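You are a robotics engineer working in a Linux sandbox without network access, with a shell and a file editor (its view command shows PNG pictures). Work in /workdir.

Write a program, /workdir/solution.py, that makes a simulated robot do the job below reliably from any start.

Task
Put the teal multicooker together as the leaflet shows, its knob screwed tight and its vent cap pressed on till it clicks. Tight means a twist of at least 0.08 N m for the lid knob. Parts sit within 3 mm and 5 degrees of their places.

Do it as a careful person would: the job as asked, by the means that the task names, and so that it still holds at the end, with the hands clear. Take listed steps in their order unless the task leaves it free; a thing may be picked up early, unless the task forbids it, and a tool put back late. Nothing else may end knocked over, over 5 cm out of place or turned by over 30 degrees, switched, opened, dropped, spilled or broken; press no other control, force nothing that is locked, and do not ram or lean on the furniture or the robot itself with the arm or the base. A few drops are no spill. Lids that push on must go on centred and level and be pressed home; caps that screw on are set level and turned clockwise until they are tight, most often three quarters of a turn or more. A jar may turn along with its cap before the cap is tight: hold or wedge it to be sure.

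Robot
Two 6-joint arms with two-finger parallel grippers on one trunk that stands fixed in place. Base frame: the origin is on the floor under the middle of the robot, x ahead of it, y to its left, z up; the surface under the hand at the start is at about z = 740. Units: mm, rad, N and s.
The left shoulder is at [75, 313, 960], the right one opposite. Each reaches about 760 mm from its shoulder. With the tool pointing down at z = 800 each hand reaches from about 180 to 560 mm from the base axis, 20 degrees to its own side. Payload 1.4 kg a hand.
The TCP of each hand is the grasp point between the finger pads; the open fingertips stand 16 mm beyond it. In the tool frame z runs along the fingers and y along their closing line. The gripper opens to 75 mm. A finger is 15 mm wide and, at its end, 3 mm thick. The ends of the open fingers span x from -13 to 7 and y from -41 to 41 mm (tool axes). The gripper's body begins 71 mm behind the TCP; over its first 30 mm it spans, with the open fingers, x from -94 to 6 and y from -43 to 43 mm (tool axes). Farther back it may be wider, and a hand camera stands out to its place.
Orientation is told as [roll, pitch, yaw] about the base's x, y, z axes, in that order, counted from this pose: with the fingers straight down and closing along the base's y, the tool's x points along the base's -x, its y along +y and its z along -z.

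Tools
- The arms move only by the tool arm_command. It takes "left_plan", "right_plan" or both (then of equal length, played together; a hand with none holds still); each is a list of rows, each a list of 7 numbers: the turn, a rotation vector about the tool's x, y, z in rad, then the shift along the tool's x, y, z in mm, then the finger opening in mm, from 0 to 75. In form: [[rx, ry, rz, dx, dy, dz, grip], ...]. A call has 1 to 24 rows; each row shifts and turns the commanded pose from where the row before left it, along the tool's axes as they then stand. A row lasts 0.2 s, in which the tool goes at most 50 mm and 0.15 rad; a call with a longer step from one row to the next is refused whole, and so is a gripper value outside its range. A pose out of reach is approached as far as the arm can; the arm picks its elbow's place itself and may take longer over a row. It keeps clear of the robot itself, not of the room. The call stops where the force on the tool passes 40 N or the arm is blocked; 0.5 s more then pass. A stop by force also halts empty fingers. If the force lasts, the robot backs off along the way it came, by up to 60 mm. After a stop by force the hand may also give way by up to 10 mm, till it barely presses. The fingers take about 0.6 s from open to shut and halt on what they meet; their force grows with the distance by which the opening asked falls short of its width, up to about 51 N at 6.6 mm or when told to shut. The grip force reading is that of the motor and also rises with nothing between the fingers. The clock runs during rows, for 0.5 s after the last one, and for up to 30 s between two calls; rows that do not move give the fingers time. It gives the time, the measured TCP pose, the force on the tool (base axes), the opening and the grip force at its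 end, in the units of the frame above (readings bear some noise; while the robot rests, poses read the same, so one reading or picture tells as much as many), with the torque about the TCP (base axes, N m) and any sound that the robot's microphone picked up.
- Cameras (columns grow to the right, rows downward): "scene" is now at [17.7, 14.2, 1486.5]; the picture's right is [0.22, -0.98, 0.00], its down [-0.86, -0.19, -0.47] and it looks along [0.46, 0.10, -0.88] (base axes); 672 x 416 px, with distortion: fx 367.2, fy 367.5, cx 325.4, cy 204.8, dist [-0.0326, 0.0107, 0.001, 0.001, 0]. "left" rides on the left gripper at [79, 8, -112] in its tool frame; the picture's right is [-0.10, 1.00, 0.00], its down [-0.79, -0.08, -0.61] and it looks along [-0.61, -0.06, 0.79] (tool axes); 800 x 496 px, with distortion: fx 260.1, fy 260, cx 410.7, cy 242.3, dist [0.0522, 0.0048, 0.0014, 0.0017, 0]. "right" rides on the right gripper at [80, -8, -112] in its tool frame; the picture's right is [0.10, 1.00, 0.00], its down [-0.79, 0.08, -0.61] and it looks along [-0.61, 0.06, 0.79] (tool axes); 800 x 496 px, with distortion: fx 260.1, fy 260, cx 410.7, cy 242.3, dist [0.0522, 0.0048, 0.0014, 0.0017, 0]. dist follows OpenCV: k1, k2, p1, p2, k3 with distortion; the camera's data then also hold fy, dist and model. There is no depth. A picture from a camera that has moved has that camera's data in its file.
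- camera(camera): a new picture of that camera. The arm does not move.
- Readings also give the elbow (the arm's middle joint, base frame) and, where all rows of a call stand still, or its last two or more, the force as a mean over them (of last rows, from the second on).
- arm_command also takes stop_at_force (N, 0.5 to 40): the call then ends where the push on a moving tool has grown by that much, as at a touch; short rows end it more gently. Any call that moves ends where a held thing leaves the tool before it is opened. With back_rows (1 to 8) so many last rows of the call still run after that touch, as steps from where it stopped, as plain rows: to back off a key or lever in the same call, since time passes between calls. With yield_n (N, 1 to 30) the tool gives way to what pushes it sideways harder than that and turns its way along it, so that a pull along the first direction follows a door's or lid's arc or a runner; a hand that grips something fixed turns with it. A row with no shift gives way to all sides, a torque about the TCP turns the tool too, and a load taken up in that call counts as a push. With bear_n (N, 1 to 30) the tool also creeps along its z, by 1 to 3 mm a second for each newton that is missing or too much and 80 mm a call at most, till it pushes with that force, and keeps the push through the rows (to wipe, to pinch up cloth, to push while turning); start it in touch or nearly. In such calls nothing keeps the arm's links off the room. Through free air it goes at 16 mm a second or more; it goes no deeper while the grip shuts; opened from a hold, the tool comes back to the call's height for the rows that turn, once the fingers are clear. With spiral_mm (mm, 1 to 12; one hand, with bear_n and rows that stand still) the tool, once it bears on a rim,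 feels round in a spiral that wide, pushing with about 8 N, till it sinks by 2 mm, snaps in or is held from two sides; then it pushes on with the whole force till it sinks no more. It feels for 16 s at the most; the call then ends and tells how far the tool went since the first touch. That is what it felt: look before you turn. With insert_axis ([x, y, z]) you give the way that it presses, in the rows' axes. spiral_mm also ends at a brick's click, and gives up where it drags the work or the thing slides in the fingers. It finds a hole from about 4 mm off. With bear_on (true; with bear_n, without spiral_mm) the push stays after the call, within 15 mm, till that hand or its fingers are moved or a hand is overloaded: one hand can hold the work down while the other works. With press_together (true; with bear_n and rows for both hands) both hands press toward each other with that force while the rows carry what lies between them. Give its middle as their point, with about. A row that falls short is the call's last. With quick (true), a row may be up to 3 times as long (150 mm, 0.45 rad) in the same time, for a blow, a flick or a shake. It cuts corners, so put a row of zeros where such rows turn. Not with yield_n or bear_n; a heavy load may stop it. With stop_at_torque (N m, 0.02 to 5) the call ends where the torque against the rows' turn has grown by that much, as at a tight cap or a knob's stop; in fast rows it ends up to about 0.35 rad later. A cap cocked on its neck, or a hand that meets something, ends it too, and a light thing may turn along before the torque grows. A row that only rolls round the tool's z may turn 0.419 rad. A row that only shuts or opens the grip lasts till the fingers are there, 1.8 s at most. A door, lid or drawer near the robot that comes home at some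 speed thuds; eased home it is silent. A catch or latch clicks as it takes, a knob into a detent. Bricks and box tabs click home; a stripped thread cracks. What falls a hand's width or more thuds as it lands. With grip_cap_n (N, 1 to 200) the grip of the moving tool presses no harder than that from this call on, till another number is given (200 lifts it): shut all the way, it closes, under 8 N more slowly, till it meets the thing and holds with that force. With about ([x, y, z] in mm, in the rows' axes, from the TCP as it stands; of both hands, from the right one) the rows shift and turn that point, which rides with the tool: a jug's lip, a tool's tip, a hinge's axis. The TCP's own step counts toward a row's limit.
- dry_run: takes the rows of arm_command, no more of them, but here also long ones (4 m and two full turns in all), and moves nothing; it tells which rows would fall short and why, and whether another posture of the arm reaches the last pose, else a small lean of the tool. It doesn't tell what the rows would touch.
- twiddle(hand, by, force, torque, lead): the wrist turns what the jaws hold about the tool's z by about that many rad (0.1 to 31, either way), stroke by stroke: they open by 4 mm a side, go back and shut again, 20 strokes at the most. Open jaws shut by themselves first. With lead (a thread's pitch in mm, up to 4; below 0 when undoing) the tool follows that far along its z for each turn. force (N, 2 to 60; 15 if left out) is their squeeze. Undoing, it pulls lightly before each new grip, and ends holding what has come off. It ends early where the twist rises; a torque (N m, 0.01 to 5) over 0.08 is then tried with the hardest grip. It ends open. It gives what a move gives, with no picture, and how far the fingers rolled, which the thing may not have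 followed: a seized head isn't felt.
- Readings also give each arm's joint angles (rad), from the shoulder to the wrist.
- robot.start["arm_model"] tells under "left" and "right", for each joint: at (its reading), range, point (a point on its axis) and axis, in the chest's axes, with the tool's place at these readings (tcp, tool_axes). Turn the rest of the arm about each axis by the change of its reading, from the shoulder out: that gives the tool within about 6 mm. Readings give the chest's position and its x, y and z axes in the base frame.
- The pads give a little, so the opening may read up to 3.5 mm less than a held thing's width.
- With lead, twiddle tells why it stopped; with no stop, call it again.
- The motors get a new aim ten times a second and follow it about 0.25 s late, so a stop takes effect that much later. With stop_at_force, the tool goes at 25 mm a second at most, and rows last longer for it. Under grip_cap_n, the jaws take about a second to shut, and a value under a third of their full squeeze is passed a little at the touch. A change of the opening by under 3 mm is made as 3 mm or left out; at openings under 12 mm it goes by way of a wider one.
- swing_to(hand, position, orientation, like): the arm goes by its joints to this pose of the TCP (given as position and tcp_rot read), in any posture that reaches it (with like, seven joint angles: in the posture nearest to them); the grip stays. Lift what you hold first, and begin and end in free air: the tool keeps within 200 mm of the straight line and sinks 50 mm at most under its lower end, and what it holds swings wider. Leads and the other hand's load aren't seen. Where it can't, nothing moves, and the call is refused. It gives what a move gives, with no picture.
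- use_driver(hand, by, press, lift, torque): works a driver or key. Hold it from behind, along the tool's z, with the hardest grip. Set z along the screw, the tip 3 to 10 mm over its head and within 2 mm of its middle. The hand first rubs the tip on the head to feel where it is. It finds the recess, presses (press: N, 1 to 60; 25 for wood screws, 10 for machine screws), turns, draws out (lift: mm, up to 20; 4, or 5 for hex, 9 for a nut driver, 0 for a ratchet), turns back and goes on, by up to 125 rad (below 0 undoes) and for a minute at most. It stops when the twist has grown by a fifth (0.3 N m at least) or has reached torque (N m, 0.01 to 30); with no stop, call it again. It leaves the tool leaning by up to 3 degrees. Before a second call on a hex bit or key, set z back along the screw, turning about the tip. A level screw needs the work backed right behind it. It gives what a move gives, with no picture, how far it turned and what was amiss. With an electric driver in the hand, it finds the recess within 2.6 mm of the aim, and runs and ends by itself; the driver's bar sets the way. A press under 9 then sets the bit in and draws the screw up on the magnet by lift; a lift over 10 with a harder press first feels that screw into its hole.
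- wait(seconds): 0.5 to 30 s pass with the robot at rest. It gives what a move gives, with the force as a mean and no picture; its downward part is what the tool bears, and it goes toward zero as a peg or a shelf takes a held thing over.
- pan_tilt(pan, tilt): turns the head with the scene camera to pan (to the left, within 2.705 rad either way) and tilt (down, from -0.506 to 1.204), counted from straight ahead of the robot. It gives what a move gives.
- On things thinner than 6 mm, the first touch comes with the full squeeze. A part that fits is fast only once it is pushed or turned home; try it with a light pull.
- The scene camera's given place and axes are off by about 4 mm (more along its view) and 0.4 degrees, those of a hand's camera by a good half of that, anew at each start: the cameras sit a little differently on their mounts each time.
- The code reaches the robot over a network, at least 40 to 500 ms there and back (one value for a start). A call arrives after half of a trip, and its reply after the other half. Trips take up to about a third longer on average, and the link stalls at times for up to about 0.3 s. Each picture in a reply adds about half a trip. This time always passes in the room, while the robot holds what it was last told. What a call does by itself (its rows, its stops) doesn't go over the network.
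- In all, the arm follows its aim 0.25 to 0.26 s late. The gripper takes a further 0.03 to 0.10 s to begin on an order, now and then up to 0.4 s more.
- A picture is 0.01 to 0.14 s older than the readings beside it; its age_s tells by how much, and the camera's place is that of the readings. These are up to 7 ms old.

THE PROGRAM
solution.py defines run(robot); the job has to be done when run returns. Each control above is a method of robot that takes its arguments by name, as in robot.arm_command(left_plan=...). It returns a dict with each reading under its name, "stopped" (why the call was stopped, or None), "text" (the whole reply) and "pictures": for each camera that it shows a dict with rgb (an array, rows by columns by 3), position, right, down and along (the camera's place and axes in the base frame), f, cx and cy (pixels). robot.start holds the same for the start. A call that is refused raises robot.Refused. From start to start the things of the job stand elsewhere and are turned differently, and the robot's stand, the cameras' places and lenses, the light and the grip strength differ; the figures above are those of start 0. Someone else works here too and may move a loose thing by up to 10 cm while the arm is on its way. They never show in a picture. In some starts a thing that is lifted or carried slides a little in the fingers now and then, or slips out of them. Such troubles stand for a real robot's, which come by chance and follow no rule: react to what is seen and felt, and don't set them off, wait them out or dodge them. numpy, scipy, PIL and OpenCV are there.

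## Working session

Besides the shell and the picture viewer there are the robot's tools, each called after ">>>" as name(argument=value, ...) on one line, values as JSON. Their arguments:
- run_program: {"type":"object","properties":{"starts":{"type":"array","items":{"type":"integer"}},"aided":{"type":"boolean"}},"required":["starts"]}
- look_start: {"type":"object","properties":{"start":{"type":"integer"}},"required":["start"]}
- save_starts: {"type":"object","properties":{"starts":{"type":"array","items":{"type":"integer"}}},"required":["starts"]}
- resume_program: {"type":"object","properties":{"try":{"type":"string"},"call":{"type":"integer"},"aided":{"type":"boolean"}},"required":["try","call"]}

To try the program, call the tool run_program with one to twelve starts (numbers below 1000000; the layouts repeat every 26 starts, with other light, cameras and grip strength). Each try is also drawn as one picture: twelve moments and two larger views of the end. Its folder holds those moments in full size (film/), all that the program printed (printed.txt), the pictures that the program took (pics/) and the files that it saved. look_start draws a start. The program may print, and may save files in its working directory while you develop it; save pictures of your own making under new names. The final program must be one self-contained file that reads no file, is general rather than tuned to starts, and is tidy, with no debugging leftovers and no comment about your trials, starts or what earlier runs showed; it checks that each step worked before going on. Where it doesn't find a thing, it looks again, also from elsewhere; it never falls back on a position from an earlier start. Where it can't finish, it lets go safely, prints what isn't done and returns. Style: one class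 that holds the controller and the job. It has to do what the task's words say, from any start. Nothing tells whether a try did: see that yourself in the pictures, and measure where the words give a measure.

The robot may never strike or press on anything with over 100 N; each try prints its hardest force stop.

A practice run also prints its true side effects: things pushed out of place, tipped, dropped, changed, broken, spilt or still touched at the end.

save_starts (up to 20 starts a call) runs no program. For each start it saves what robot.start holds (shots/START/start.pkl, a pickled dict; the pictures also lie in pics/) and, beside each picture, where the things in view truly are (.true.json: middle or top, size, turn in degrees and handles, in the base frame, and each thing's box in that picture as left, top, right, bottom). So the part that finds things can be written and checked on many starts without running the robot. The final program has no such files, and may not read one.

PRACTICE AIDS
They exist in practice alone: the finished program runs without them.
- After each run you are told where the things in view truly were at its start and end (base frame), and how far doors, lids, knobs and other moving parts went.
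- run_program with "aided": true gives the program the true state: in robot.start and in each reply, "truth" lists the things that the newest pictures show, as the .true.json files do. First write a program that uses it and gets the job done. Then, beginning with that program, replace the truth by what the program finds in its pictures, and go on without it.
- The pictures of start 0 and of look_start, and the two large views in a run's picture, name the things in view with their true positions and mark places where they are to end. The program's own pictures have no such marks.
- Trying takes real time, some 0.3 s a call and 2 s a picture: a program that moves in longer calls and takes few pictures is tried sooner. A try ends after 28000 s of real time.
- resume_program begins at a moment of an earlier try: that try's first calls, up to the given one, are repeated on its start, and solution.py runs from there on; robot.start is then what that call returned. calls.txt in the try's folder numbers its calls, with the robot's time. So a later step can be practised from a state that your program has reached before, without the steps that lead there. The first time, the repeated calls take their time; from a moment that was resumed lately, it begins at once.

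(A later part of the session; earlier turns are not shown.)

```bash
cd /workdir; ls; cat mk.sh; wc -l src/*.py; cat src/z_run.py; awk 'length>120' src/*.py | head
```

```text
__pycache__
dev
final_v1.py
final_v2.py
final_v2_untested.py
layouts.txt
m0.png
m1.png
m2.png
mk.sh
pics
runs
shots
solution.py
src
start0
tab.py
v.png
#!/bin/bash
# usage: mk.sh [dev files...]  (no args: final program)
cd /workdir && cat src/[a-y]_*.py "$@" > solution.py && python3 -m py_compile solution.py && wc -l solution.py
   295 src/a_head.py
   609 src/b_see.py
   168 src/c_find.py
   316 src/d_plan.py
   138 src/e_move.py
   452 src/f_job.py
     4 src/z_run.py
  1982 total


def run(robot):
    Assembler(robot).run()
```

```bash
cd /workdir; cat src/a_head.py src/b_see.py
```

```text
"""Puts the mini multicooker together in the order of its leaflet.

Every part is a small solid model. The models are fitted to the edges in the
pictures, and one Kalman filter holds the parts' poses together with the errors
of the arms and cameras, so the arms are calibrated as they work. Grasps and
paths are planned on the same models. Units are mm, rad and N; poses are 4 x 4
matrices, and a part's origin is the middle of its underside.
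"""
import itertools
from collections import namedtuple
from functools import partial
from types import SimpleNamespace

import cv2
import numpy as np
from scipy.spatial import ConvexHull
from scipy.spatial.transform import Rotation

HANDS = ("left", "right")
TABLE_Z, TABLE_WIDTH = 740.0, 1045.0
DEG = np.pi / 180
UP = np.array([0.0, 0.0, 1.0])
FINGERS_DOWN = np.diag([-1.0, 1.0, -1.0])


# ------------------------------------------------------------------ poses

def turn(vector):
    """The matrix of a rotation vector, or of each in an array of them."""
    return Rotation.from_rotvec(np.nan_to_num(np.reshape(vector, (-1, 3)))).as_matrix().reshape(np.shape(vector) + (3,))


def turn_of(matrix):
    return Rotation.from_matrix(matrix).as_rotvec()


def frame(position=(0, 0, 0), axes=np.eye(3)):
    position, axes = np.asarray(position, float), np.asarray(axes, float)
    pose = np.zeros(np.broadcast_shapes(position.shape[:-1], axes.shape[:-2]) + (4, 4))
    pose[..., :3, :3], pose[..., :3, 3], pose[..., 3, 3] = axes, position, 1
    return pose


def upright(position, yaw=0.0):
    return frame(position, turn(np.multiply.outer(yaw, UP)))


def invert(pose):
    return np.linalg.inv(pose)


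def carry(pose, points):
    """Points (n x 3) taken through one pose or a stack of poses."""
    return np.asarray(points, float) @ np.swapaxes(pose[..., :3, :3], -1, -2) + pose[..., None, :3, 3]


def twist(six):
    return frame(six[:3], turn(six[3:]))


def twist_of(pose):
    return np.r_[pose[:3, 3], turn_of(pose[:3, :3])]


def adjoint(pose):
    """Takes a twist in the pose's own axes into the frame in which the pose is told."""
    axes = pose[:3, :3]
    return np.block([[axes, np.cross(pose[:3, 3], axes.T).T], [np.zeros((3, 3)), axes]])


def shifted(pose, by):
    return frame(by) @ pose


def between(start, end, share):
    step = turn_of(start[:3, :3].T @ end[:3, :3])
    return frame(start[:3, 3] + share * (end[:3, 3] - start[:3, 3]), start[:3, :3] @ turn(share * step))


def along(corners, shares):
    """Points on the line through the corners (rows), from share 0 at the first to 1 at the last."""
    return np.array([np.interp(shares, np.linspace(0, 1, len(corners)), column) for column in corners.T]).T


def table_grid(xs, ys):
    return np.array(list(itertools.product(xs, ys, [TABLE_Z])))


def yaw_of(pose):
    return np.arctan2(pose[1, 0] - pose[0, 1], pose[0, 0] + pose[1, 1])


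def tilt_of(pose):
    return np.arccos(np.clip(pose[2, 2], -1, 1))


def wrap(angle, period=2 * np.pi):
    return (angle + period / 2) % period - period / 2


def norm(vectors):
    return np.linalg.norm(vectors, axis=-1)


# ----------------------------------------------------------------- solids

WOOD, TEAL, RED, BLACK, WHITE, STEEL, LINING, GREY, SHADE, ROBOT = range(10)
COLOURS = np.array([[217, 184, 128], [80, 145, 128], [160, 45, 30], [35, 34, 32], [205, 195, 175], [170, 163, 150],
                    [170, 163, 150], [92, 84, 72], [108, 102, 94], [35, 34, 32]], float)


def lathe(*profile, x=0.0):
    """A turned solid about an upright axis; each (r, z, colour) starts a stretch of its profile."""
    return [("cone", x, *a[:2], *b[:2], a[2]) for a, b in zip(profile, profile[1:])]


def hull(corners, colour, lines=()):
    planes = np.unique(ConvexHull(corners).equations.round(6), axis=0)
    return [("hull", planes, colour, np.array(corners, float), list(lines))]


def prism(outline, low, high, colour, axis=0):
    """A convex outline, drawn out along an axis."""
    ends = [[np.insert(np.array(corner, float), axis, level) for corner in outline] for level in (low, high)]
    lines = [(end[i - 1], end[i]) for end in ends for i in range(len(outline))]
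    return hull(ends[0] + ends[1], colour, lines + (list(zip(*ends)) if len(outline) <= 8 else []))


def box(x0, x1, y0, y1, z0, z1, colour):
    return prism([(y0, z0), (y1, z0), (y1, z1), (y0, z1)], x0, x1, colour)


def solid(pieces):
    cones = np.array([p[1:] for p in pieces if p[0] == "cone"], float).reshape(-1, 6)
    hulls = [p[1:] for p in pieces if p[0] == "hull"]
    rings = np.unique(np.vstack([cones[:, :3], cones[:, [0, 3, 4]]]), axis=0)
    around = np.arange(24) * 15 * DEG
    corners = np.vstack([h[2] for h in hulls] + [
        np.c_[x + r * np.cos(around), r * np.sin(around), np.full(24, z)] for x, r, z in rings])
    middle = (corners.min(0) + corners.max(0)) / 2
    return SimpleNamespace(
        cones=cones, hulls=[h[:2] for h in hulls], rings=rings[rings[:, 1] > 0], corners=corners,
        lines=np.array([line for h in hulls for line in h[3]], float).reshape(-1, 2, 3),
        middle=middle, size=norm(corners - middle).max() + 1, height=corners[:, 2].max(),
        girth=np.abs(corners[corners[:, 2] < 25, 1]).max())


def first_hit(shape, eye, rays):
    """How far each unit ray from the eye runs till it meets the solid, and the colour there."""
    depth, colour = np.full(len(rays), np.inf), np.full(len(rays), WOOD)
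    near = np.flatnonzero(norm(np.cross(rays, shape.middle - eye)) < shape.size)
    if not len(near):
        return depth, colour
    rays, found, colours = rays[near], [], []
    with np.errstate(all="ignore"):
        x, r0, z0, r1, z1, paint = shape.cones.T
        dr, dz = r1 - r0, z1 - z0
        u, v, w = rays.T[:, :, None]
        lift = dz * r0 + dr * (eye[2] - z0)
        a = dz ** 2 * (u * u + v * v) - (dr * w) ** 2
        b = dz ** 2 * ((eye[0] - x) * u + eye[1] * v) - lift * dr * w
        c = dz ** 2 * ((eye[0] - x) ** 2 + eye[1] ** 2) - lift ** 2
        root = np.sqrt(np.where(dz == 0, 0, b * b - a * c))
        for t in ((-b - root) / a, (-b + root) / a):
            r, z = np.hypot(eye[0] - x + t * u, eye[1] + t * v), eye[2] + t * w
            share = np.where(dz == 0, (r - r0) / dr, (z - z0) / dz)
            found.append(np.where((share >= 0) & (share <= 1) & (t > 0), t, np.inf))
            colours.extend(paint)
        for planes, paint in shape.hulls:
            slope = rays @ planes[:, :3].T
            t = -(planes[:, :3] @ eye + planes[:, 3]) / slope
            enter, leave = np.where(slope < 0, t, 0).max(1), np.where(slope >= 0, t, np.inf).min(1)
            found.append(np.where((enter < leave) & (enter > 0), enter, np.inf)[:, None])
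            colours.append(paint)
    found = np.hstack(found)
    depth[near], colour[near] = found.min(1), np.array(colours)[found.argmin(1)]
    return depth, colour


def distance_to(shape, points):
    """Distance of points from the solid's surface."""
    x, r0, z0, r1, z1, _ = shape.cones.T
    r = np.hypot(points[..., :1] - x, points[..., 1:2]) - r0
    z = points[..., 2:] - z0
    share = np.clip((r * (r1 - r0) + z * (z1 - z0)) / ((r1 - r0) ** 2 + (z1 - z0) ** 2), 0, 1)
    gap = np.hypot(r - share * (r1 - r0), z - share * (z1 - z0)).min(-1, initial=np.inf)
    for planes, _ in shape.hulls:
        over = points @ planes[:, :3].T + planes[:, 3]
        gap = np.minimum(gap, norm(np.maximum(over, 0)) if len(planes) == 6 else over.max(-1))
    return gap


def outline_points(shape, eye, spacing):
    """Points, with their directions, on all that may show as an edge from the eye."""
    points, directions, lines = [], [], list(shape.lines)
    for x, r, z in shape.rings:
        count = int(np.clip(2 * np.pi * r / spacing, 10, 90))
        angle = np.arctan2(eye[1], eye[0] - x) + np.arange(count) * 2 * np.pi / count
        points.append(np.c_[x + r * np.cos(angle), r * np.sin(angle), np.full(count, z)])
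        directions.append(np.c_[-np.sin(angle), np.cos(angle), np.zeros(count)])
    for x, r0, z0, r1, z1, _ in shape.cones:
        if abs(z1 - z0) > max(4, abs(r1 - r0)):
            grazing = (r0 + (r1 - r0) * (eye[2] - z0) / (z1 - z0)) / np.hypot(eye[0] - x, eye[1])
            for side in (-1, 1) if abs(grazing) < 1 else ():
                angle = np.arctan2(eye[1], eye[0] - x) + side * np.arccos(grazing)
                lines.append(np.array([[x + r * np.cos(angle), r * np.sin(angle), z]
                                       for r, z in ((r0, z0), (r1, z1))]))
    for start, end in lines:
        length = norm(end - start)
        count = int(min(length / spacing + 0.7, 16))
        points.append(start + np.outer((np.arange(count) + 0.5) / max(count, 1), end - start))
        directions.append(np.tile((end - start) / length, (count, 1)))
    return np.vstack(points), np.vstack(directions)


HOLDER_X, HOLDER_TOP, VENT_X, VENT_TOP = 104.0, 60.0, 43.1, 28.7
BLADE = [(8.5, 74), (18.8, 91), (22, 101), (21.7, 111), (19.8, 123), (15.8, 130), (9, 134.3)]
CUP = np.array([(1, -0.82), (1, 0.82), (0.82, 1), (-0.82, 1), (-1, 0.82), (-1, -0.82), (-0.82, -1), (0.82, -1)])
LID = lathe((0, 0, STEEL), (61, 0, STEEL), (61, 7, STEEL), (69, 7, STEEL), (69, 9.6, STEEL), (42, 16, STEEL),
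            (11, 18, BLACK), (11, 34, BLACK), (2.9, 34, STEEL), (2.9, 46, STEEL), (0, 46))
CAP = [(0, 0, RED), (10, 0, RED), (10, 16, RED), (8.5, 17.7, RED), (0, 17.7, RED)]
KNOB = [(0, 0, BLACK), (11, 0, BLACK), (11, 16, BLACK), (16.7, 16, BLACK), (16.7, 26.4, BLACK), (14.1, 29.9, BLACK),
        (0, 29.9, BLACK)]
CAP_ON_LID = lathe(*[(r, z + 18, colour) for r, z, colour in CAP], x=VENT_X)
KNOB_ON_LID = lathe(*[(r, z + 34, colour) for r, z, colour in KNOB[1:]])
SHAPES = {
    "cooker": solid(
        lathe((79.8, 4, TEAL), (79.8, 102.7, TEAL), (77.7, 104.8, TEAL), (66.6, 104.8, TEAL), (66.6, 101.2, LINING),
              (66.6, 38, LINING), (0, 38))
        + box(-125, -77, -21, 21, 30, HOLDER_TOP, WHITE) + box(77, 125, -21, 21, 30, HOLDER_TOP, WHITE)
        + box(-HOLDER_X - 17, -HOLDER_X + 17, -17, 17, HOLDER_TOP - 0.1, HOLDER_TOP + 0.1, SHADE)
        + lathe((14, HOLDER_TOP + 0.1, SHADE), (0, HOLDER_TOP + 0.1), x=HOLDER_X)
        + box(-27.5, 27.5, -85, -74, 22, 62, WHITE)),
    "pot": solid(lathe((0, 0, BLACK), (64, 0, BLACK), (65.5, 3, BLACK), (65.5, 85, BLACK), (62.2, 85, BLACK),
                       (62.2, 4, BLACK), (0, 4))),
    "rack": solid(lathe((0, 9, STEEL), (57.6, 9, STEEL), (57.6, 11.4, STEEL), (7.9, 11.4, BLACK),
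                        (7.9, 49, BLACK), (0, 49))),
    "basket": solid(lathe((0, 0, WHITE), (56, 0, WHITE), (60, 17, WHITE), (67, 18, WHITE), (67, 46, WHITE),
                          (62.5, 46, WHITE), (62.5, 22, WHITE), (53, 4, WHITE), (0, 4))),
    "lid": solid(LID + lathe((4.6, 15, GREY), (4.6, VENT_TOP - 1, STEEL), (2.6, VENT_TOP, BLACK), (0, VENT_TOP),
                             x=VENT_X)),
    "cap": solid(lathe(*CAP)),
    "knob": solid(lathe(*KNOB)),
    "cup": solid(prism(14.7 * CUP, 0.9, 51.9, GREY, axis=2) + prism(12.6 * CUP, 51.8, 52, BLACK, axis=2)),
    "paddle": solid(lathe((0, 0.4, WHITE), (12.7, 0.4, WHITE), (12.7, 21, WHITE), (8.3, 74, WHITE), (0, 74))
                    + prism(BLADE + [(-y, z) for y, z in reversed(BLADE)], -1.7, 1.7, WHITE)),
}
# The lid once each of these has become a part of it.
LID_WITH = {"cap": solid(LID + CAP_ON_LID), "knob": solid(LID[:-3] + CAP_ON_LID + KNOB_ON_LID)}
# The turn after which a part looks the same again; 0 for a round one.
PERIODS = {"cooker": 360 * DEG, "lid": 360 * DEG, "cup": 90 * DEG, "paddle": 180 * DEG}

# The finger on the tool's +y side, with its pad at y = 0: sections (z, back edge, thickness), the solid
# between them, and the two edges of it that the hand camera sees.
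SECTIONS = [(16.5, -8, 2.6), (-12, -28, 8.5), (-40, -60, 22), (-70, -92, 27)]
FINGER = solid([piece for pair in zip(SECTIONS, SECTIONS[1:]) for piece in hull(
    [(x, y, z) for z, back, thick in pair for x in (7.5, back) for y in (-0.3, thick)], ROBOT)])
FINGER_EDGES = [((6.5, 2.9, 12), (6.5, 7.1, -10)), ((-10.5, 0.4, 12), (-29.7, 0.4, -16))]
RAIL = solid(box(-92, 9, -62, 62, -95, -60, ROBOT))

# How a part is held: the pads' middle at this distance from its axis and height, the width between the
# fingers, their opening around it, the hand's headings in the part's frame and its best tilt (degrees), and a
# surcharge.
Grip = namedtuple("Grip", "radius height width opening headings tilt cost", defaults=(range(0, 360, 15), 10, 0.0))
GRIPS = {
    "cooker": [Grip(73.5, 84, 13.5, 34)],
    "pot": [Grip(63.8, 78, 3.3, 22)],
    "rack": [Grip(0, 30, 15.4, 34), Grip(0, 41, 15.4, 34, cost=2.0)],
    "basket": [Grip(64.8, 33, 4.5, 22)],
    "lid": [Grip(0, 30, 22, 40)],
    "cap": [Grip(0, 13, 20, 38)],
    "knob": [Grip(0, 23, 33, 52)],
    "cup": [Grip(0, 40, 29.6, 46, (0, 90, 180, 270), 38), Grip(0, 45, 29.6, 46, (0, 90, 180, 270), 38, 2.0)],
    "paddle": [Grip(0, 104, 3.5, 26, (90, 270)), Grip(0, 116, 3.5, 26, (90, 270), cost=2.0),
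               Grip(0, 112, 3.5, 44, (60, 75, 105, 120, 240, 255, 285, 300), cost=12.0)],
}
LID_BY_KNOB = [Grip(0, 57, 33, 52)]
PAD = np.array([-1.0, 0.0, 9.0])
WEIGHTS = {"cooker": 9.0, "pot": 1.5, "rack": 0.5, "basket": 0.7, "lid": 1.0}

# The leaflet's parts in their order: the part that each goes on, its place there, its height above that place
# where it meets the rim or pin that takes it, and where it comes to rest if it isn't pressed or screwed.
Seat = namedtuple("Seat", "under place entry proud", defaults=(0.0,))
SEATS = {
    "pot": Seat("cooker", (0, 0, 39.5), 65.3),
    "rack": Seat("pot", (0, 0, 4.4), 80.6),
    "basket": Seat("pot", (0, 0, 67), 18),
    "lid": Seat("basket", (0, 0, 39), 7),
    "cap": Seat("lid", (VENT_X, 0, 18), 10.7, 1.0),
    "knob": Seat("lid", (0, 0, 34), 12, 4.0),
    "cup": Seat("cooker", (-HOLDER_X, 0, 34.7), 25.3),
    "paddle": Seat("cooker", (HOLDER_X, 0, 34.7), 25.3),
}
KNOB_PITCH = 1.0
KNOB_HEIGHT = sum(SEATS[name].place[2] for name in ("pot", "basket", "lid", "knob"))


Setback = RuntimeError


class Assembler:
    """The controller and the job."""

    def __init__(self, robot):
        self.robot = robot
        self.random = np.random.default_rng(0)
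        self.bounds = None
        self.gains = {}
        self.heard = ""
        self.searched = False
        self.front_lead = 0.0
        self.arms = {hand: self.make_arm(hand, robot.start) for hand in HANDS}
        self.parts = {name: self.make_part(name, 54 + 6 * i + np.arange(6)) for i, name in enumerate(SHAPES)}
        self.start_filter()

    def make_part(self, name, rows):
        """pose is None while the part is lost or merged into the lid, and last is where it was before. aimed tells
        whether its turn is sure, enough is the share of its edges that a close look has to show, and refuted lists
        the places where that failed."""
        return SimpleNamespace(
            name=name, rows=rows, shape=SHAPES[name], grips=GRIPS[name], period=PERIODS.get(name, 0.0), pose=None,
< truncated lines 322-662 >
...             either=np.select([dark | vivid, wooden], [0, 0.4], 0.7),
                               trust=np.select([faint, dark | vivid | wooden], [0.4, 1.0], 0.7))

    def projected(self, view, edges, relative):
        """The edges' pixels, their normals, and how the pixels move with a twist of the part."""
        pixels = self.pixels(view, carry(relative, edges.points))
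        moves = [np.eye(3)[k] for k in range(3)] + [np.cross(np.eye(3)[k], edges.points) for k in range(3)]
        slope = np.stack([(self.pixels(view, carry(relative, edges.points + 1e-4 * move)) - pixels) / 1e-4
                          for move in moves], -1)
        along = np.einsum("nij,nj->ni", slope[..., :3], edges.directions)
        return pixels, along[:, ::-1] * [1, -1] / np.maximum(norm(along), 1e-9)[:, None], slope

    def evidence(self, view, edges, pixels, normals, level=0):
        """How strongly the picture shows each edge at its row of pixels."""
        right, down = (self.sample(image, pixels) for image in view.slopes[level])
        nx, ny = normals.T[:, :, None, None]
        across, along = right * nx + down * ny, right * ny - down * nx
        change, either = edges.change[:, None], edges.either[:, None]
        signed = (across * change).sum(-1) - 0.5 * np.abs((along * change).sum(-1))
        return np.maximum(signed, either * np.maximum(np.abs(across[..., 0]) - 0.5 * np.abs(along[..., 0]), 0))

    def nearest_edges(self, view, edges, pixels, normals, window):
        """The distance along its normal to each edge in the picture, and how sure that is."""
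        steps = np.arange(-window - 1, window + 1.01, 0.5)
        profile = self.evidence(view, edges, pixels[:, None] + steps[:, None] * normals[:, None], normals)
        inner = profile[:, 2:-2]
        peaks = (inner >= profile[:, 1:-3]) & (inner > profile[:, 3:-1])
        merit = peaks * inner / (inner + 6) * np.exp(-0.5 * (steps[2:-2] / (0.6 * window)) ** 2)
        best, each = merit.argmax(1) + 2, np.arange(len(pixels))
        low, top, high = (profile[each, best + k] for k in (-2, 0, 2))
        offset = steps[best] + np.clip(0.5 * (low - high) / np.minimum(low - 2 * top + high, -1e-6), -0.5, 0.5)
        return offset, (merit.max(1) > 0) * top ** 2 / (top ** 2 + 2.5 ** 2)

    def rough_fit(self, view, edges, relative, cover):
        """Searches the likely twists of the part for the one that lays its edges best on the picture."""
        pixels, normals, slope = self.projected(view, edges, relative)
        values, vectors = np.linalg.eigh(cover)
        root = vectors * np.sqrt(np.maximum(values, 0))
        spread = np.sqrt(np.square(np.einsum("ni,nij->nj", normals, slope) @ root).sum(1).mean())
        if spread < 1.0:
            return np.zeros(6)
        some = self.random.permutation(len(pixels))[:110]
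        edges = SimpleNamespace(**{key: value[some] for key, value in vars(edges).items()})
        draws = 1.3 * self.random.standard_normal((int(np.clip(60 * spread ** 2, 300, 5000)), 6))
        for level, width in ((1, 3.0), (1, 1.5), (0, 0.8), (0, 0)):
            tried = pixels[some, None] + np.einsum("nij,kj->nki", slope[some] @ root, draws)
            strength = self.evidence(view, edges, tried, normals[some], level)
            merit = edges.trust @ (strength / (strength + 4)) / edges.trust.sum() - 0.004 * np.square(draws).sum(1)
            best = draws[np.argsort(-merit)[:8]]
            scatter = self.random.standard_normal((320, 6)) * min(width / spread, 0.7)
            draws = np.vstack([best, np.repeat(best, 40, 0) + scatter])
        return root @ best[0]

    def fine_fit(self, view, edges, relative, cover, change, windows):
        """Pulls the edges onto those of the picture: the twist, what the picture tells, and the share found."""
        for window in windows:
            pixels, normals, slope = self.projected(view, edges, relative @ twist(change))
            offset, sure = self.nearest_edges(view, edges, pixels, normals, window)
            slope = np.einsum("ni,nij->nj", normals, slope)
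            wanted, miss = offset + slope @ change, offset
            for _ in range(3):
                weight = edges.trust * sure / (1 + (miss / (0.3 * window)) ** 2) ** 2 / 0.8 ** 2
                information, pull = slope.T @ (slope * weight[:, None]), slope.T @ (weight * wanted)
                change = cover @ np.linalg.solve(np.eye(6) + information @ cover, pull)
                miss = wanted - slope @ change
        found, sought = edges.trust @ (sure * (np.abs(miss) < 1.1)), edges.trust.sum()
        return SimpleNamespace(change=change, information=information, pull=pull, share=found / sought, sought=sought,
                               support=found - sought / 2)

    MODEL_NOISE = np.diag([0.3, 0.3, 0.3, 0.003, 0.003, 0.004]) ** 2

    def model_noise(self, view, part, pose):
        """How far a fit may be off however well the edges agree: more from afar, and in a small part's distance."""
        sight = carry(invert(pose), [self.eye_of(view)[:3, 3]])[0] - part.shape.middle
        distance = np.r_[sight, 0, 0, 0] * 0.25 / part.shape.size
        return self.MODEL_NOISE * max(1.0, norm(sight) / 180) ** 2 + np.outer(distance, distance)

    def slope_in_view(self, view, part):
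        """How the part's pose as the camera sees it changes with the filter's rows."""
        rows = view.arm.rows if view.arm else np.arange(48, 54)
        if part.holder is view.arm and view.arm:
            rows = rows[12:18]
        elif part.holder:
            rows = np.r_[rows, part.holder.rows]
        slope = self.slope_of(lambda: invert(self.eye_of(view)) @ self.place_of(part), rows)
        slope[:, part.rows] = np.eye(6)
        return slope

    def fit(self, view, part, pose, cover):
        """Fits the part's edges near a pose; None where too little of it is in sight."""
        relative, edges = invert(self.eye_of(view)) @ pose, self.edges_of(view, part, pose)
        if edges.trust.sum() < 8:
            return None
        fit = SimpleNamespace(change=self.rough_fit(view, edges, relative, cover))
        wide = norm(relative[:3, 3]) < 4 * part.shape.size and np.trace(cover[:3, :3]) > 50
        for windows in ((8, 6, 4.5), (3.5, 2.5), (2, 2))[0 if wide else 1:]:
            edges = self.edges_of(view, part, pose @ twist(fit.change))
            if edges.trust.sum() < 8:
                return None
            fit = self.fine_fit(view, edges, relative, cover, fit.change, windows)
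        fit.pose = pose @ twist(fit.change)
        if fit.change @ np.linalg.solve(cover, fit.change) > 45:
            fit.share = min(fit.share, 0.4)
        return fit

    def cover_in_view(self, view, part):
        slope = self.slope_in_view(view, part)
        return slope, slope @ self.cover @ slope.T + self.model_noise(view, part, self.place_of(part))

    def best_fit(self, view, part, cover, tries):
        """The best of a few fits near the part's estimate."""
        best = self.fit(view, part, self.place_of(part), cover)
        for _ in range(tries - 1):
            if best and best.share < 0.72:
                other = self.fit(view, part, self.place_of(part), cover)
                best = other if other and other.share > best.share else best
        return best

    @staticmethod
    def clearly_better(fit, former):
        """Whether a fit finds far more of the part's edges, and not just by hiding the others."""
        share = fit.share * min(fit.sought / (0.9 * former.sought), 1)
        return fit.support > 5 and share > max(0.56, former.share + 0.15)

    def measure(self, view, part, wanted=False):
        """Fits the part near its estimate and keeps a good fit. A wanted part may also have made a sudden move, and
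        one that has fallen may lie askew on another.

        Returns the share of its edges that were found, or None if it is out of sight.
        """
        slope, cover = self.cover_in_view(view, part)
        fit = self.best_fit(view, part, cover, 3 if wanted else 1)
        if wanted and fit and fit.share < 0.75:
            sinking = np.r_[self.place_of(part)[2, :3], 0, 0, 0] * 9.0 * bool(part.holder)
            jump = 15 ** 2 * self.slack_of(part) + np.outer(sinking, sinking)
            jump += part.fallen * np.diag([7, 7, 10, 12 * DEG, 12 * DEG, 0]) ** 2
            far = self.best_fit(view, part, cover + jump, 2)
            if far and self.clearly_better(far, fit):
                self.allow(part, jump)
                fit = far
        if fit and fit.share >= (part.enough if wanted else 0.65):
            self.update(slope, fit.information, fit.pull, self.model_noise(view, part, fit.pose))
        return fit and fit.share

    def measure_yaw(self, view, part):
        """Scores every turn that the part may have, and keeps the one that the picture clearly bears out. A turn
        that was taken as sure gives way only to a far better one nearby."""
        scores, yaws = self.vent_scores(view, part) if part.name == "lid" else self.outline_scores(view, part)
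        yaw = wrap(yaws[scores.argmax()], part.period)
        if part.aimed and (abs(yaw) > 25 * DEG or scores.max() < max(3, 2 * scores[0])):
            return
        if scores.max() > scores[np.abs(wrap(yaws - yaw, part.period)) > 25 * DEG].max(initial=0) + 1:
            self.reframe(part, upright((0, 0, 0), yaw))
            self.loosen(part, 0.5, yaw=(2 if part.shape is SHAPES["lid"] else 8) * DEG)
            view.shares[part.name] = self.measure(view, part, wanted=True)
            part.aimed |= (view.shares[part.name] or 0) >= part.enough

    def check_front(self, view):
        """Adds up how much better the pictures show the cooker as believed than back to front, and keeps the better."""
        cooker, about = self.parts["cooker"], upright((0, 0, 0), np.pi)
        fits = [self.fit(view, cooker, pose, self.MODEL_NOISE) for pose in self.place_of(cooker) @ [np.eye(4), about]]
        if all(fits):
            self.front_lead += fits[0].support - fits[1].support
        if self.front_lead < 0:
            self.reframe(cooker, about)
            self.front_lead = -self.front_lead

    def reframe(self, part, pose):
        """Moves the part's estimate, with its uncertainty, to a pose told in its own frame."""
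        part.pose, change = part.pose @ pose, adjoint(invert(pose))
        self.cover[part.rows, :] = change @ self.cover[part.rows, :]
        self.cover[:, part.rows] = self.cover[:, part.rows] @ change.T

    def vent_scores(self, view, lid):
        """For each turn of the lid, how well the vent's red cap or dark mouth shows where it would be."""
        yaws, around = np.arange(360) * DEG, np.arange(8) * 45 * DEG
        eye, places = self.eye_of(view), self.place_of(lid) @ upright((0, 0, 0), yaws)
        capped = self.parts["cap"].merged
        top, radii = (35.0, (4.0, 8.0)) if capped else (VENT_TOP, (1.2, 3.5))
        spots = [(VENT_X + out + r * np.cos(angle), r * np.sin(angle), top)
                 for out in (-1.6, -0.8, 0, 0.8, 1.6) for r in radii for angle in around]
        rgb = self.sample(view.rgb, self.pixels(view, carry(invert(eye) @ places, spots))).reshape(360, -1, 2, 8, 3)
        if capped:
            redness = (rgb[..., 0] - rgb[..., 1]) / (rgb[..., 0] + rgb[..., 1] + 30)
            return 3 * np.clip((redness - 0.15) / 0.15, 0, 1).mean((1, 2, 3)), yaws
        mouth, lip = np.moveaxis(rgb.mean(-1), 2, 0)
        contrast = np.sort((lip - mouth) / (lip + mouth + 20), -1)[..., :2].mean(-1).max(1)
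        rays = carry(places, [(VENT_X, 0, VENT_TOP)])[:, 0] - eye[:3, 3]
        return contrast / 0.07 * (self.cast(view, rays)[0] > norm(rays) - 6), yaws

    def outline_scores(self, view, part):
        """For each turn of the part, how many of its edges the picture shows."""
        self.loosen(part, 2.0)
        cover = self.cover_in_view(view, part)[1]
        cover[5, :] = cover[:, 5] = 0
        cover[5, 5] = (8 * DEG) ** 2
        pose, found = self.place_of(part), [(0.0, 0.0)]
        for yaw in np.arange(0, part.period - 1e-6, 15 * DEG):
            axes = np.kron(np.eye(2), turn(yaw * UP))
            fit = self.fit(view, part, pose @ upright((0, 0, 0), yaw), axes.T @ cover @ axes)
            if fit:
                found.append((fit.support / 2.5, yaw + fit.change[5]))
        return np.array(found).T

    def measure_fingers(self, view):
        """Finds how the hand camera sits on the hand from the edges of the fingers."""
        arm = view.arm
        lines = np.vstack([np.add(FINGER_EDGES, [0, arm.gap / 2, 0]) * [1, side, 1] for side in (-1, 1)])
        ways = np.repeat(lines[:, 1] - lines[:, 0], 12, 0)
        points = np.repeat(lines[:, 0], 12, 0) + np.tile(np.linspace(0, 1, 12), 4)[:, None] * ways
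        finger_first = np.repeat([False, True, True, False], 12)
        edges = self.expect(points, ways / norm(ways)[:, None], *np.where([finger_first, ~finger_first], ROBOT, STEEL))
        relative = invert(self.eye_of(view)) @ self.tool(arm)
        slope = self.slope_of(lambda: invert(self.eye_of(view)) @ self.tool(arm), arm.rows[12:18])
        cover = slope @ self.cover @ slope.T
        change = self.rough_fit(view, edges, relative, cover)
        fit = self.fine_fit(view, edges, relative, cover, change, (3, 2, 2))
        if fit.share > 0.75:
            self.update(slope, fit.information, fit.pull, 2 * self.MODEL_NOISE)
        return fit.share

    def slack_of(self, part):
        """The spread of the small moves that the part makes unnoticed: in the hand it sinks and swings."""
        if not part.holder:
            shift = 0.1 if part.seated else 0.35
            return np.diag([shift, shift, 0, 0, 0, 0.004 * bool(part.period)]) ** 2
        tool = invert(part.pose)
        pads, angle = carry(tool, [PAD])[0], 0.3 * DEG * (part.shape.size / 70) ** 2
        moves = [np.r_[np.cross(pads, axis), axis] * angle for axis in tool[:3, :3].T]
        moves = np.vstack([moves, np.diag([0.08, 0.08, 0.35, 0, 0, 0])]) * [1, 1, 1, 1, 1, bool(part.period)]
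        return moves.T @ moves

    def measure_all(self, view, wanted=()):
        """Measures the wanted parts and those that are well in sight, the large and near ones first."""
        back, shares = invert(self.eye_of(view)), {}
        middles = {part.name: carry(back @ self.place_of(part), [part.shape.middle]) for part in self.known_parts()}
        sizes = {name: self.parts[name].shape.size / norm(middle[0]) for name, middle in middles.items()}
        for name in sorted(sizes, key=sizes.get, reverse=True):
            part, in_sight = self.parts[name], self.sample(view.open, self.pixels(view, middles[name]))[0] > 0.9
            if name in wanted or not part.holder and (not view.arm or in_sight and sizes[name] > 0.04):
                self.allow(part, self.slack_of(part) * (1 if part.holder or part.seated else 0.2))
                shares[name] = self.measure(view, part, name in wanted)
        return shares
```

```bash
cd /workdir; cat src/c_find.py
```

```text
    # ------------------------------------------------------- finding parts

    CELL = 2.5
    PLAN = np.stack(np.meshgrid(np.arange(100, 1000, CELL), np.arange(-800, 850, CELL), [TABLE_Z], indexing="ij"),
                    -1)[:, :, 0]

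    def plan_view(self, view):
        """The picture laid on the table's plane: for each colour, from -1 (not it) to 1 (it), 0 where hidden."""
        pixels = self.pixels(view, carry(invert(self.eye_of(view)), self.PLAN))
        rgb = self.sample(cv2.GaussianBlur(view.rgb, (0, 0), 0.6), pixels)
        light, warm = rgb.mean(-1), self.warmth(rgb)
        teal = (rgb[..., 1] - rgb[..., 0]) / (rgb[..., 1] + rgb[..., 0] + 30)

        def above(value, level, width):
            return np.clip((value - level) / width, -1, 1)

        plain = np.minimum(above(-warm, -0.185, 0.04), above(-teal, -0.08, 0.04))
        maps = {WOOD: np.minimum.reduce([above(warm, 0.185, 0.04), above(teal, -0.25, 0.05), above(light, 60, 20)]),
                TEAL: above(teal, 0.06, 0.06), RED: above(-teal, 0.25, 0.1),
                BLACK: np.minimum(above(-light, -85, 25), above(-np.abs(teal), -0.2, 0.05)),
                **dict.fromkeys((WHITE, STEEL, LINING), np.minimum(plain, above(light, 85, 25))),
                GREY: np.minimum.reduce([plain, above(light, 40, 15), above(-light, -140, 30)]),
                SHADE: np.minimum(plain, above(-light, -160, 30)), "seen": 1.0}
        seen = self.sample(view.open, pixels)
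        return {colour: (value * seen).astype(np.float32) for colour, value in maps.items()}

    def find_table(self, maps):
        """The table's front and side edges, where the wood ends."""
        xs, ys = self.PLAN[:, 0, 0], self.PLAN[0, :, 1]

        def steps(profile):
            return np.convolve(profile, np.r_[np.ones(8), 0, -np.ones(8)], "same")

        wood = np.maximum(maps[WOOD], 0)
        front = xs[np.where((xs > 170) & (xs < 420), steps(wood[:, np.abs(ys - 50) < 400].mean(1)), -np.inf).argmax()]
        across = steps(wood[(xs > front) & (xs < front + 400)].mean(0))
        likely = (np.abs(np.subtract.outer(ys, ys) - TABLE_WIDTH) < 25) & (np.abs(ys + 500) < 150)
        pairs = np.where(likely, -np.subtract.outer(across, across), -np.inf)
        left, right = ys[list(np.unravel_index(pairs.argmax(), pairs.shape))]
        return SimpleNamespace(front=front, right=right, left=left)

    def clear_known(self, view, maps):
        """The maps without what the known parts cover, and without the background around the table."""
        seen = self.cast(view, self.PLAN.reshape(-1, 3) - self.eye_of(view)[:3, 3])[1].reshape(self.PLAN.shape[:2])
        free = cv2.erode((seen == WOOD).astype(np.float32), np.ones((3, 3)))
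        x, y, table = self.PLAN[..., 0], self.PLAN[..., 1], self.bounds
        top = (x > table.front) & (x < table.front + 490) & (y > table.right) & (y < table.left)
        around = {colour: np.minimum(value, 0.3) for colour, value in maps.items()}
        around.update({WOOD: 0, "seen": maps["seen"]})
        return {colour: np.where(top, value, around[colour]) * free for colour, value in maps.items()}

    def match(self, view, maps, shape, pose, reach):
        """Slides the part's outline over the maps around a pose. Returns the best score, up to 1, and its pose."""
        eye, origin = self.eye_of(view)[:3, 3], self.PLAN[0, 0, :2]
        corners = carry(pose, shape.corners)
        if corners[:, 2].max() > eye[2] - 40:
            return -1.0, pose
        shadow = eye[:2] + (corners[:, :2] - eye[:2]) * ((eye[2] - TABLE_Z) / (eye[2] - corners[:, 2:]))
        steps, size = int(reach / self.CELL), np.array(self.PLAN.shape[:2])
        low = np.clip(((shadow.min(0) - origin) / self.CELL).astype(int) - 5, steps, size - steps)
        high = np.clip(((shadow.max(0) - origin) / self.CELL).astype(int) + 7, steps, size - steps)
        if (high - low).min() < 8:
            return -1.0, pose
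        patch = self.PLAN[low[0]:high[0], low[1]:high[1]]
        rays = (patch.reshape(-1, 3) - eye) @ pose[:3, :3]
        depth, colour = first_hit(shape, carry(invert(pose), [eye])[0], rays / norm(rays)[:, None])
        body, colour = np.isfinite(depth).reshape(patch.shape[:2]), colour.reshape(patch.shape[:2])
        if not body.any():
            return -1.0, pose
        rim = (cv2.dilate(body.astype(np.uint8), np.ones((9, 9))) > 0) & ~body
        paints = np.unique(colour[body])
        weights = {paint: body & (colour == paint) for paint in paints}
        total = sum(np.sqrt(weight.sum()) for weight in weights.values())
        weights = {paint: 0.7 * weight / np.sqrt(weight.sum()) / total for paint, weight in weights.items()}
        weights[WOOD] = 0.3 * rim / max(rim.sum(), 1)
        window = np.s_[low[0] - steps:high[0] + steps, low[1] - steps:high[1] + steps]
        scores = sum(cv2.matchTemplate(maps[paint][window], weight.astype(np.float32), cv2.TM_CCORR)
                     for paint, weight in weights.items())
        seen = cv2.matchTemplate(maps["seen"][window], sum(weights.values()).astype(np.float32), cv2.TM_CCORR)
        scores /= np.maximum(seen, 0.65)
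        scale = self.CELL * (eye[2] - corners[:, 2].mean()) / (eye[2] - TABLE_Z)
        moves = (np.stack(np.indices(scores.shape), -1) - steps) * scale
        x, y, table = pose[0, 3] + moves[..., 0], pose[1, 3] + moves[..., 1], self.bounds
        scores[(x < table.front) | (x > table.front + 465) | (y < table.right) | (y > table.left)] = -1
        best = np.unravel_index(scores.argmax(), scores.shape)
        return float(scores[best]), shifted(pose, (*moves[best], 0))

    def search(self, view, maps, part):
        """The poses on the table where the part may stand, the best first."""
        table, step = self.bounds, 130 if view.arm is None else 70
        cells = table_grid(np.arange(table.front + step / 2, table.front + 460, step),
                           np.arange(table.right + step / 2, table.left + step / 2, step))
        rough_yaws = (0, 90 * DEG) if part.name == "paddle" else (0,)
        rough = sorted((self.match(view, maps, part.shape, upright(cell, yaw), 0.65 * step)
                        for cell in cells for yaw in rough_yaws), key=lambda found: -found[0])
        places = []
        for score, pose in rough:
            if score > max(0.05, rough[0][0] - 0.3) and all(norm(pose[:3, 3] - p) > 25 for p in places):
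                places.append(pose[:3, 3])
        yaws = np.arange(0, part.period, 15 * DEG) if part.period and part.name != "lid" else [0.0]
        if part.riders:
            yaws = yaw_of(part.last) + np.arange(-4, 5) * 15 * DEG
        found = [max((self.match(view, maps, part.shape, upright(place, yaw), 15) for yaw in yaws),
                     key=lambda found: found[0]) for place in places[:6 if part.name == "paddle" else 3]]
        return sorted(found, key=lambda found: -found[0])

    def sightings(self, view, maps, part):
        """The fits of the part on the table that its colours and edges bear out. Against a pale background the
        colours don't tell how the paddle's blade is turned."""
        cover = np.diag([5, 5, 0, 0, 0, 8 * DEG * bool(part.period)]) ** 2 + self.MODEL_NOISE
        yaws = np.arange(6 if part.name == "paddle" else 1) * 30 * DEG
        for (score, pose), yaw in itertools.product(self.search(view, maps, part), yaws):
            refuted = sum(norm(pose[:2, 3] - place) < 25 for place in part.refuted) > 1
            likely = score > part.enough - 0.25 and not refuted
            fit = likely and self.fit(view, part, pose @ upright((0, 0, 0), yaw), cover)
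            if fit and fit.share > part.enough and score + fit.share > part.enough + 0.5:
                yield score + fit.share, part, fit

    def find_parts(self, view):
        """Looks for the parts whose places aren't known: first those that no other can pass for, the surest first."""
        maps = self.plan_view(view)
        if self.bounds is None:
            self.bounds = self.find_table(maps)
        small = ("cap", "knob", "cup", "paddle")
        for names in (("cooker", "pot", "rack", "lid"), ("basket",), small, small):
            missing = [part for part in self.missing() if part.name in names]
            free = self.clear_known(view, maps) if missing else None
            found = [entry for part in missing for entry in self.sightings(view, free, part)]
            for _, part, fit in sorted(found, key=lambda entry: -entry[0]):
                if part.pose is None and not self.overlaps(part, fit.pose):
                    self.adopt(view, part, fit)
        for part in self.missing():
            if part.last is not None and part.name in SEATS and self.parts[SEATS[part.name].under].pose is not None:
                self.find_on_seat(view, part)

    def find_on_seat(self, view, part):
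        """Looks whether a part that was lost has come to lie on its seat, or askew above it."""
        seat, place = SEATS[part.name], self.seat_of(part)
        turned = 15 * DEG * (part.name in ("cup", "paddle"))
        cover = np.diag([6, 6, 7, 7 * DEG, 7 * DEG, turned]) ** 2 + self.MODEL_NOISE
        fits = [self.fit(view, part, upright(place[:3, 3] + rise * UP, yaw_of(part.last)), cover)
                for rise in np.arange(0, seat.entry + 12, 6)]
        fit = max((fit for fit in fits if fit and fit.share > 0.7), key=lambda fit: fit.support, default=None)
        if fit and norm((part.last - place)[:2, 3]) < 100:
            self.put(part, fit.pose, 3.0, tilt=2 * DEG, yaw=5 * DEG, rise=3.0)
            part.aimed, part.proud = not part.period, seat.proud
            part.seated = tilt_of(fit.pose) < 5 * DEG and fit.pose[2, 3] - place[2, 3] < seat.proud + 4
            if part.seated:
                self.rest(part)

    def overlaps(self, part, pose):
        """Whether the part could not stand there because of a part that is known."""
        return any(norm(other.pose[:2, 3] - pose[:2, 3]) < part.shape.girth + other.shape.girth - 8
                   for other in self.known_parts() if not other.holder and other is not part)

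    def adopt(self, view, part, fit):
        """Takes a fit of a part that stands on the table as its new estimate."""
        pose = upright((*fit.pose[:2, 3], TABLE_Z), yaw_of(fit.pose))
        for rider, place in part.riders:
            self.put(rider, pose @ place, 1.0, tilt=0.2 * DEG, yaw=2 * DEG, rise=0.3)
        self.put(part, pose, 30.0, yaw=10 * DEG * (part.name != "lid"))
        self.update(self.slope_in_view(view, part), fit.information, fit.pull - fit.information @ fit.change,
                    self.model_noise(view, part, fit.pose))
        if part.name == "cooker" and not part.riders:
            self.front_lead = 0.0
            self.check_front(view)
        part.aimed, part.riders = not part.period or part.name == "cooker" or bool(part.riders), []
```

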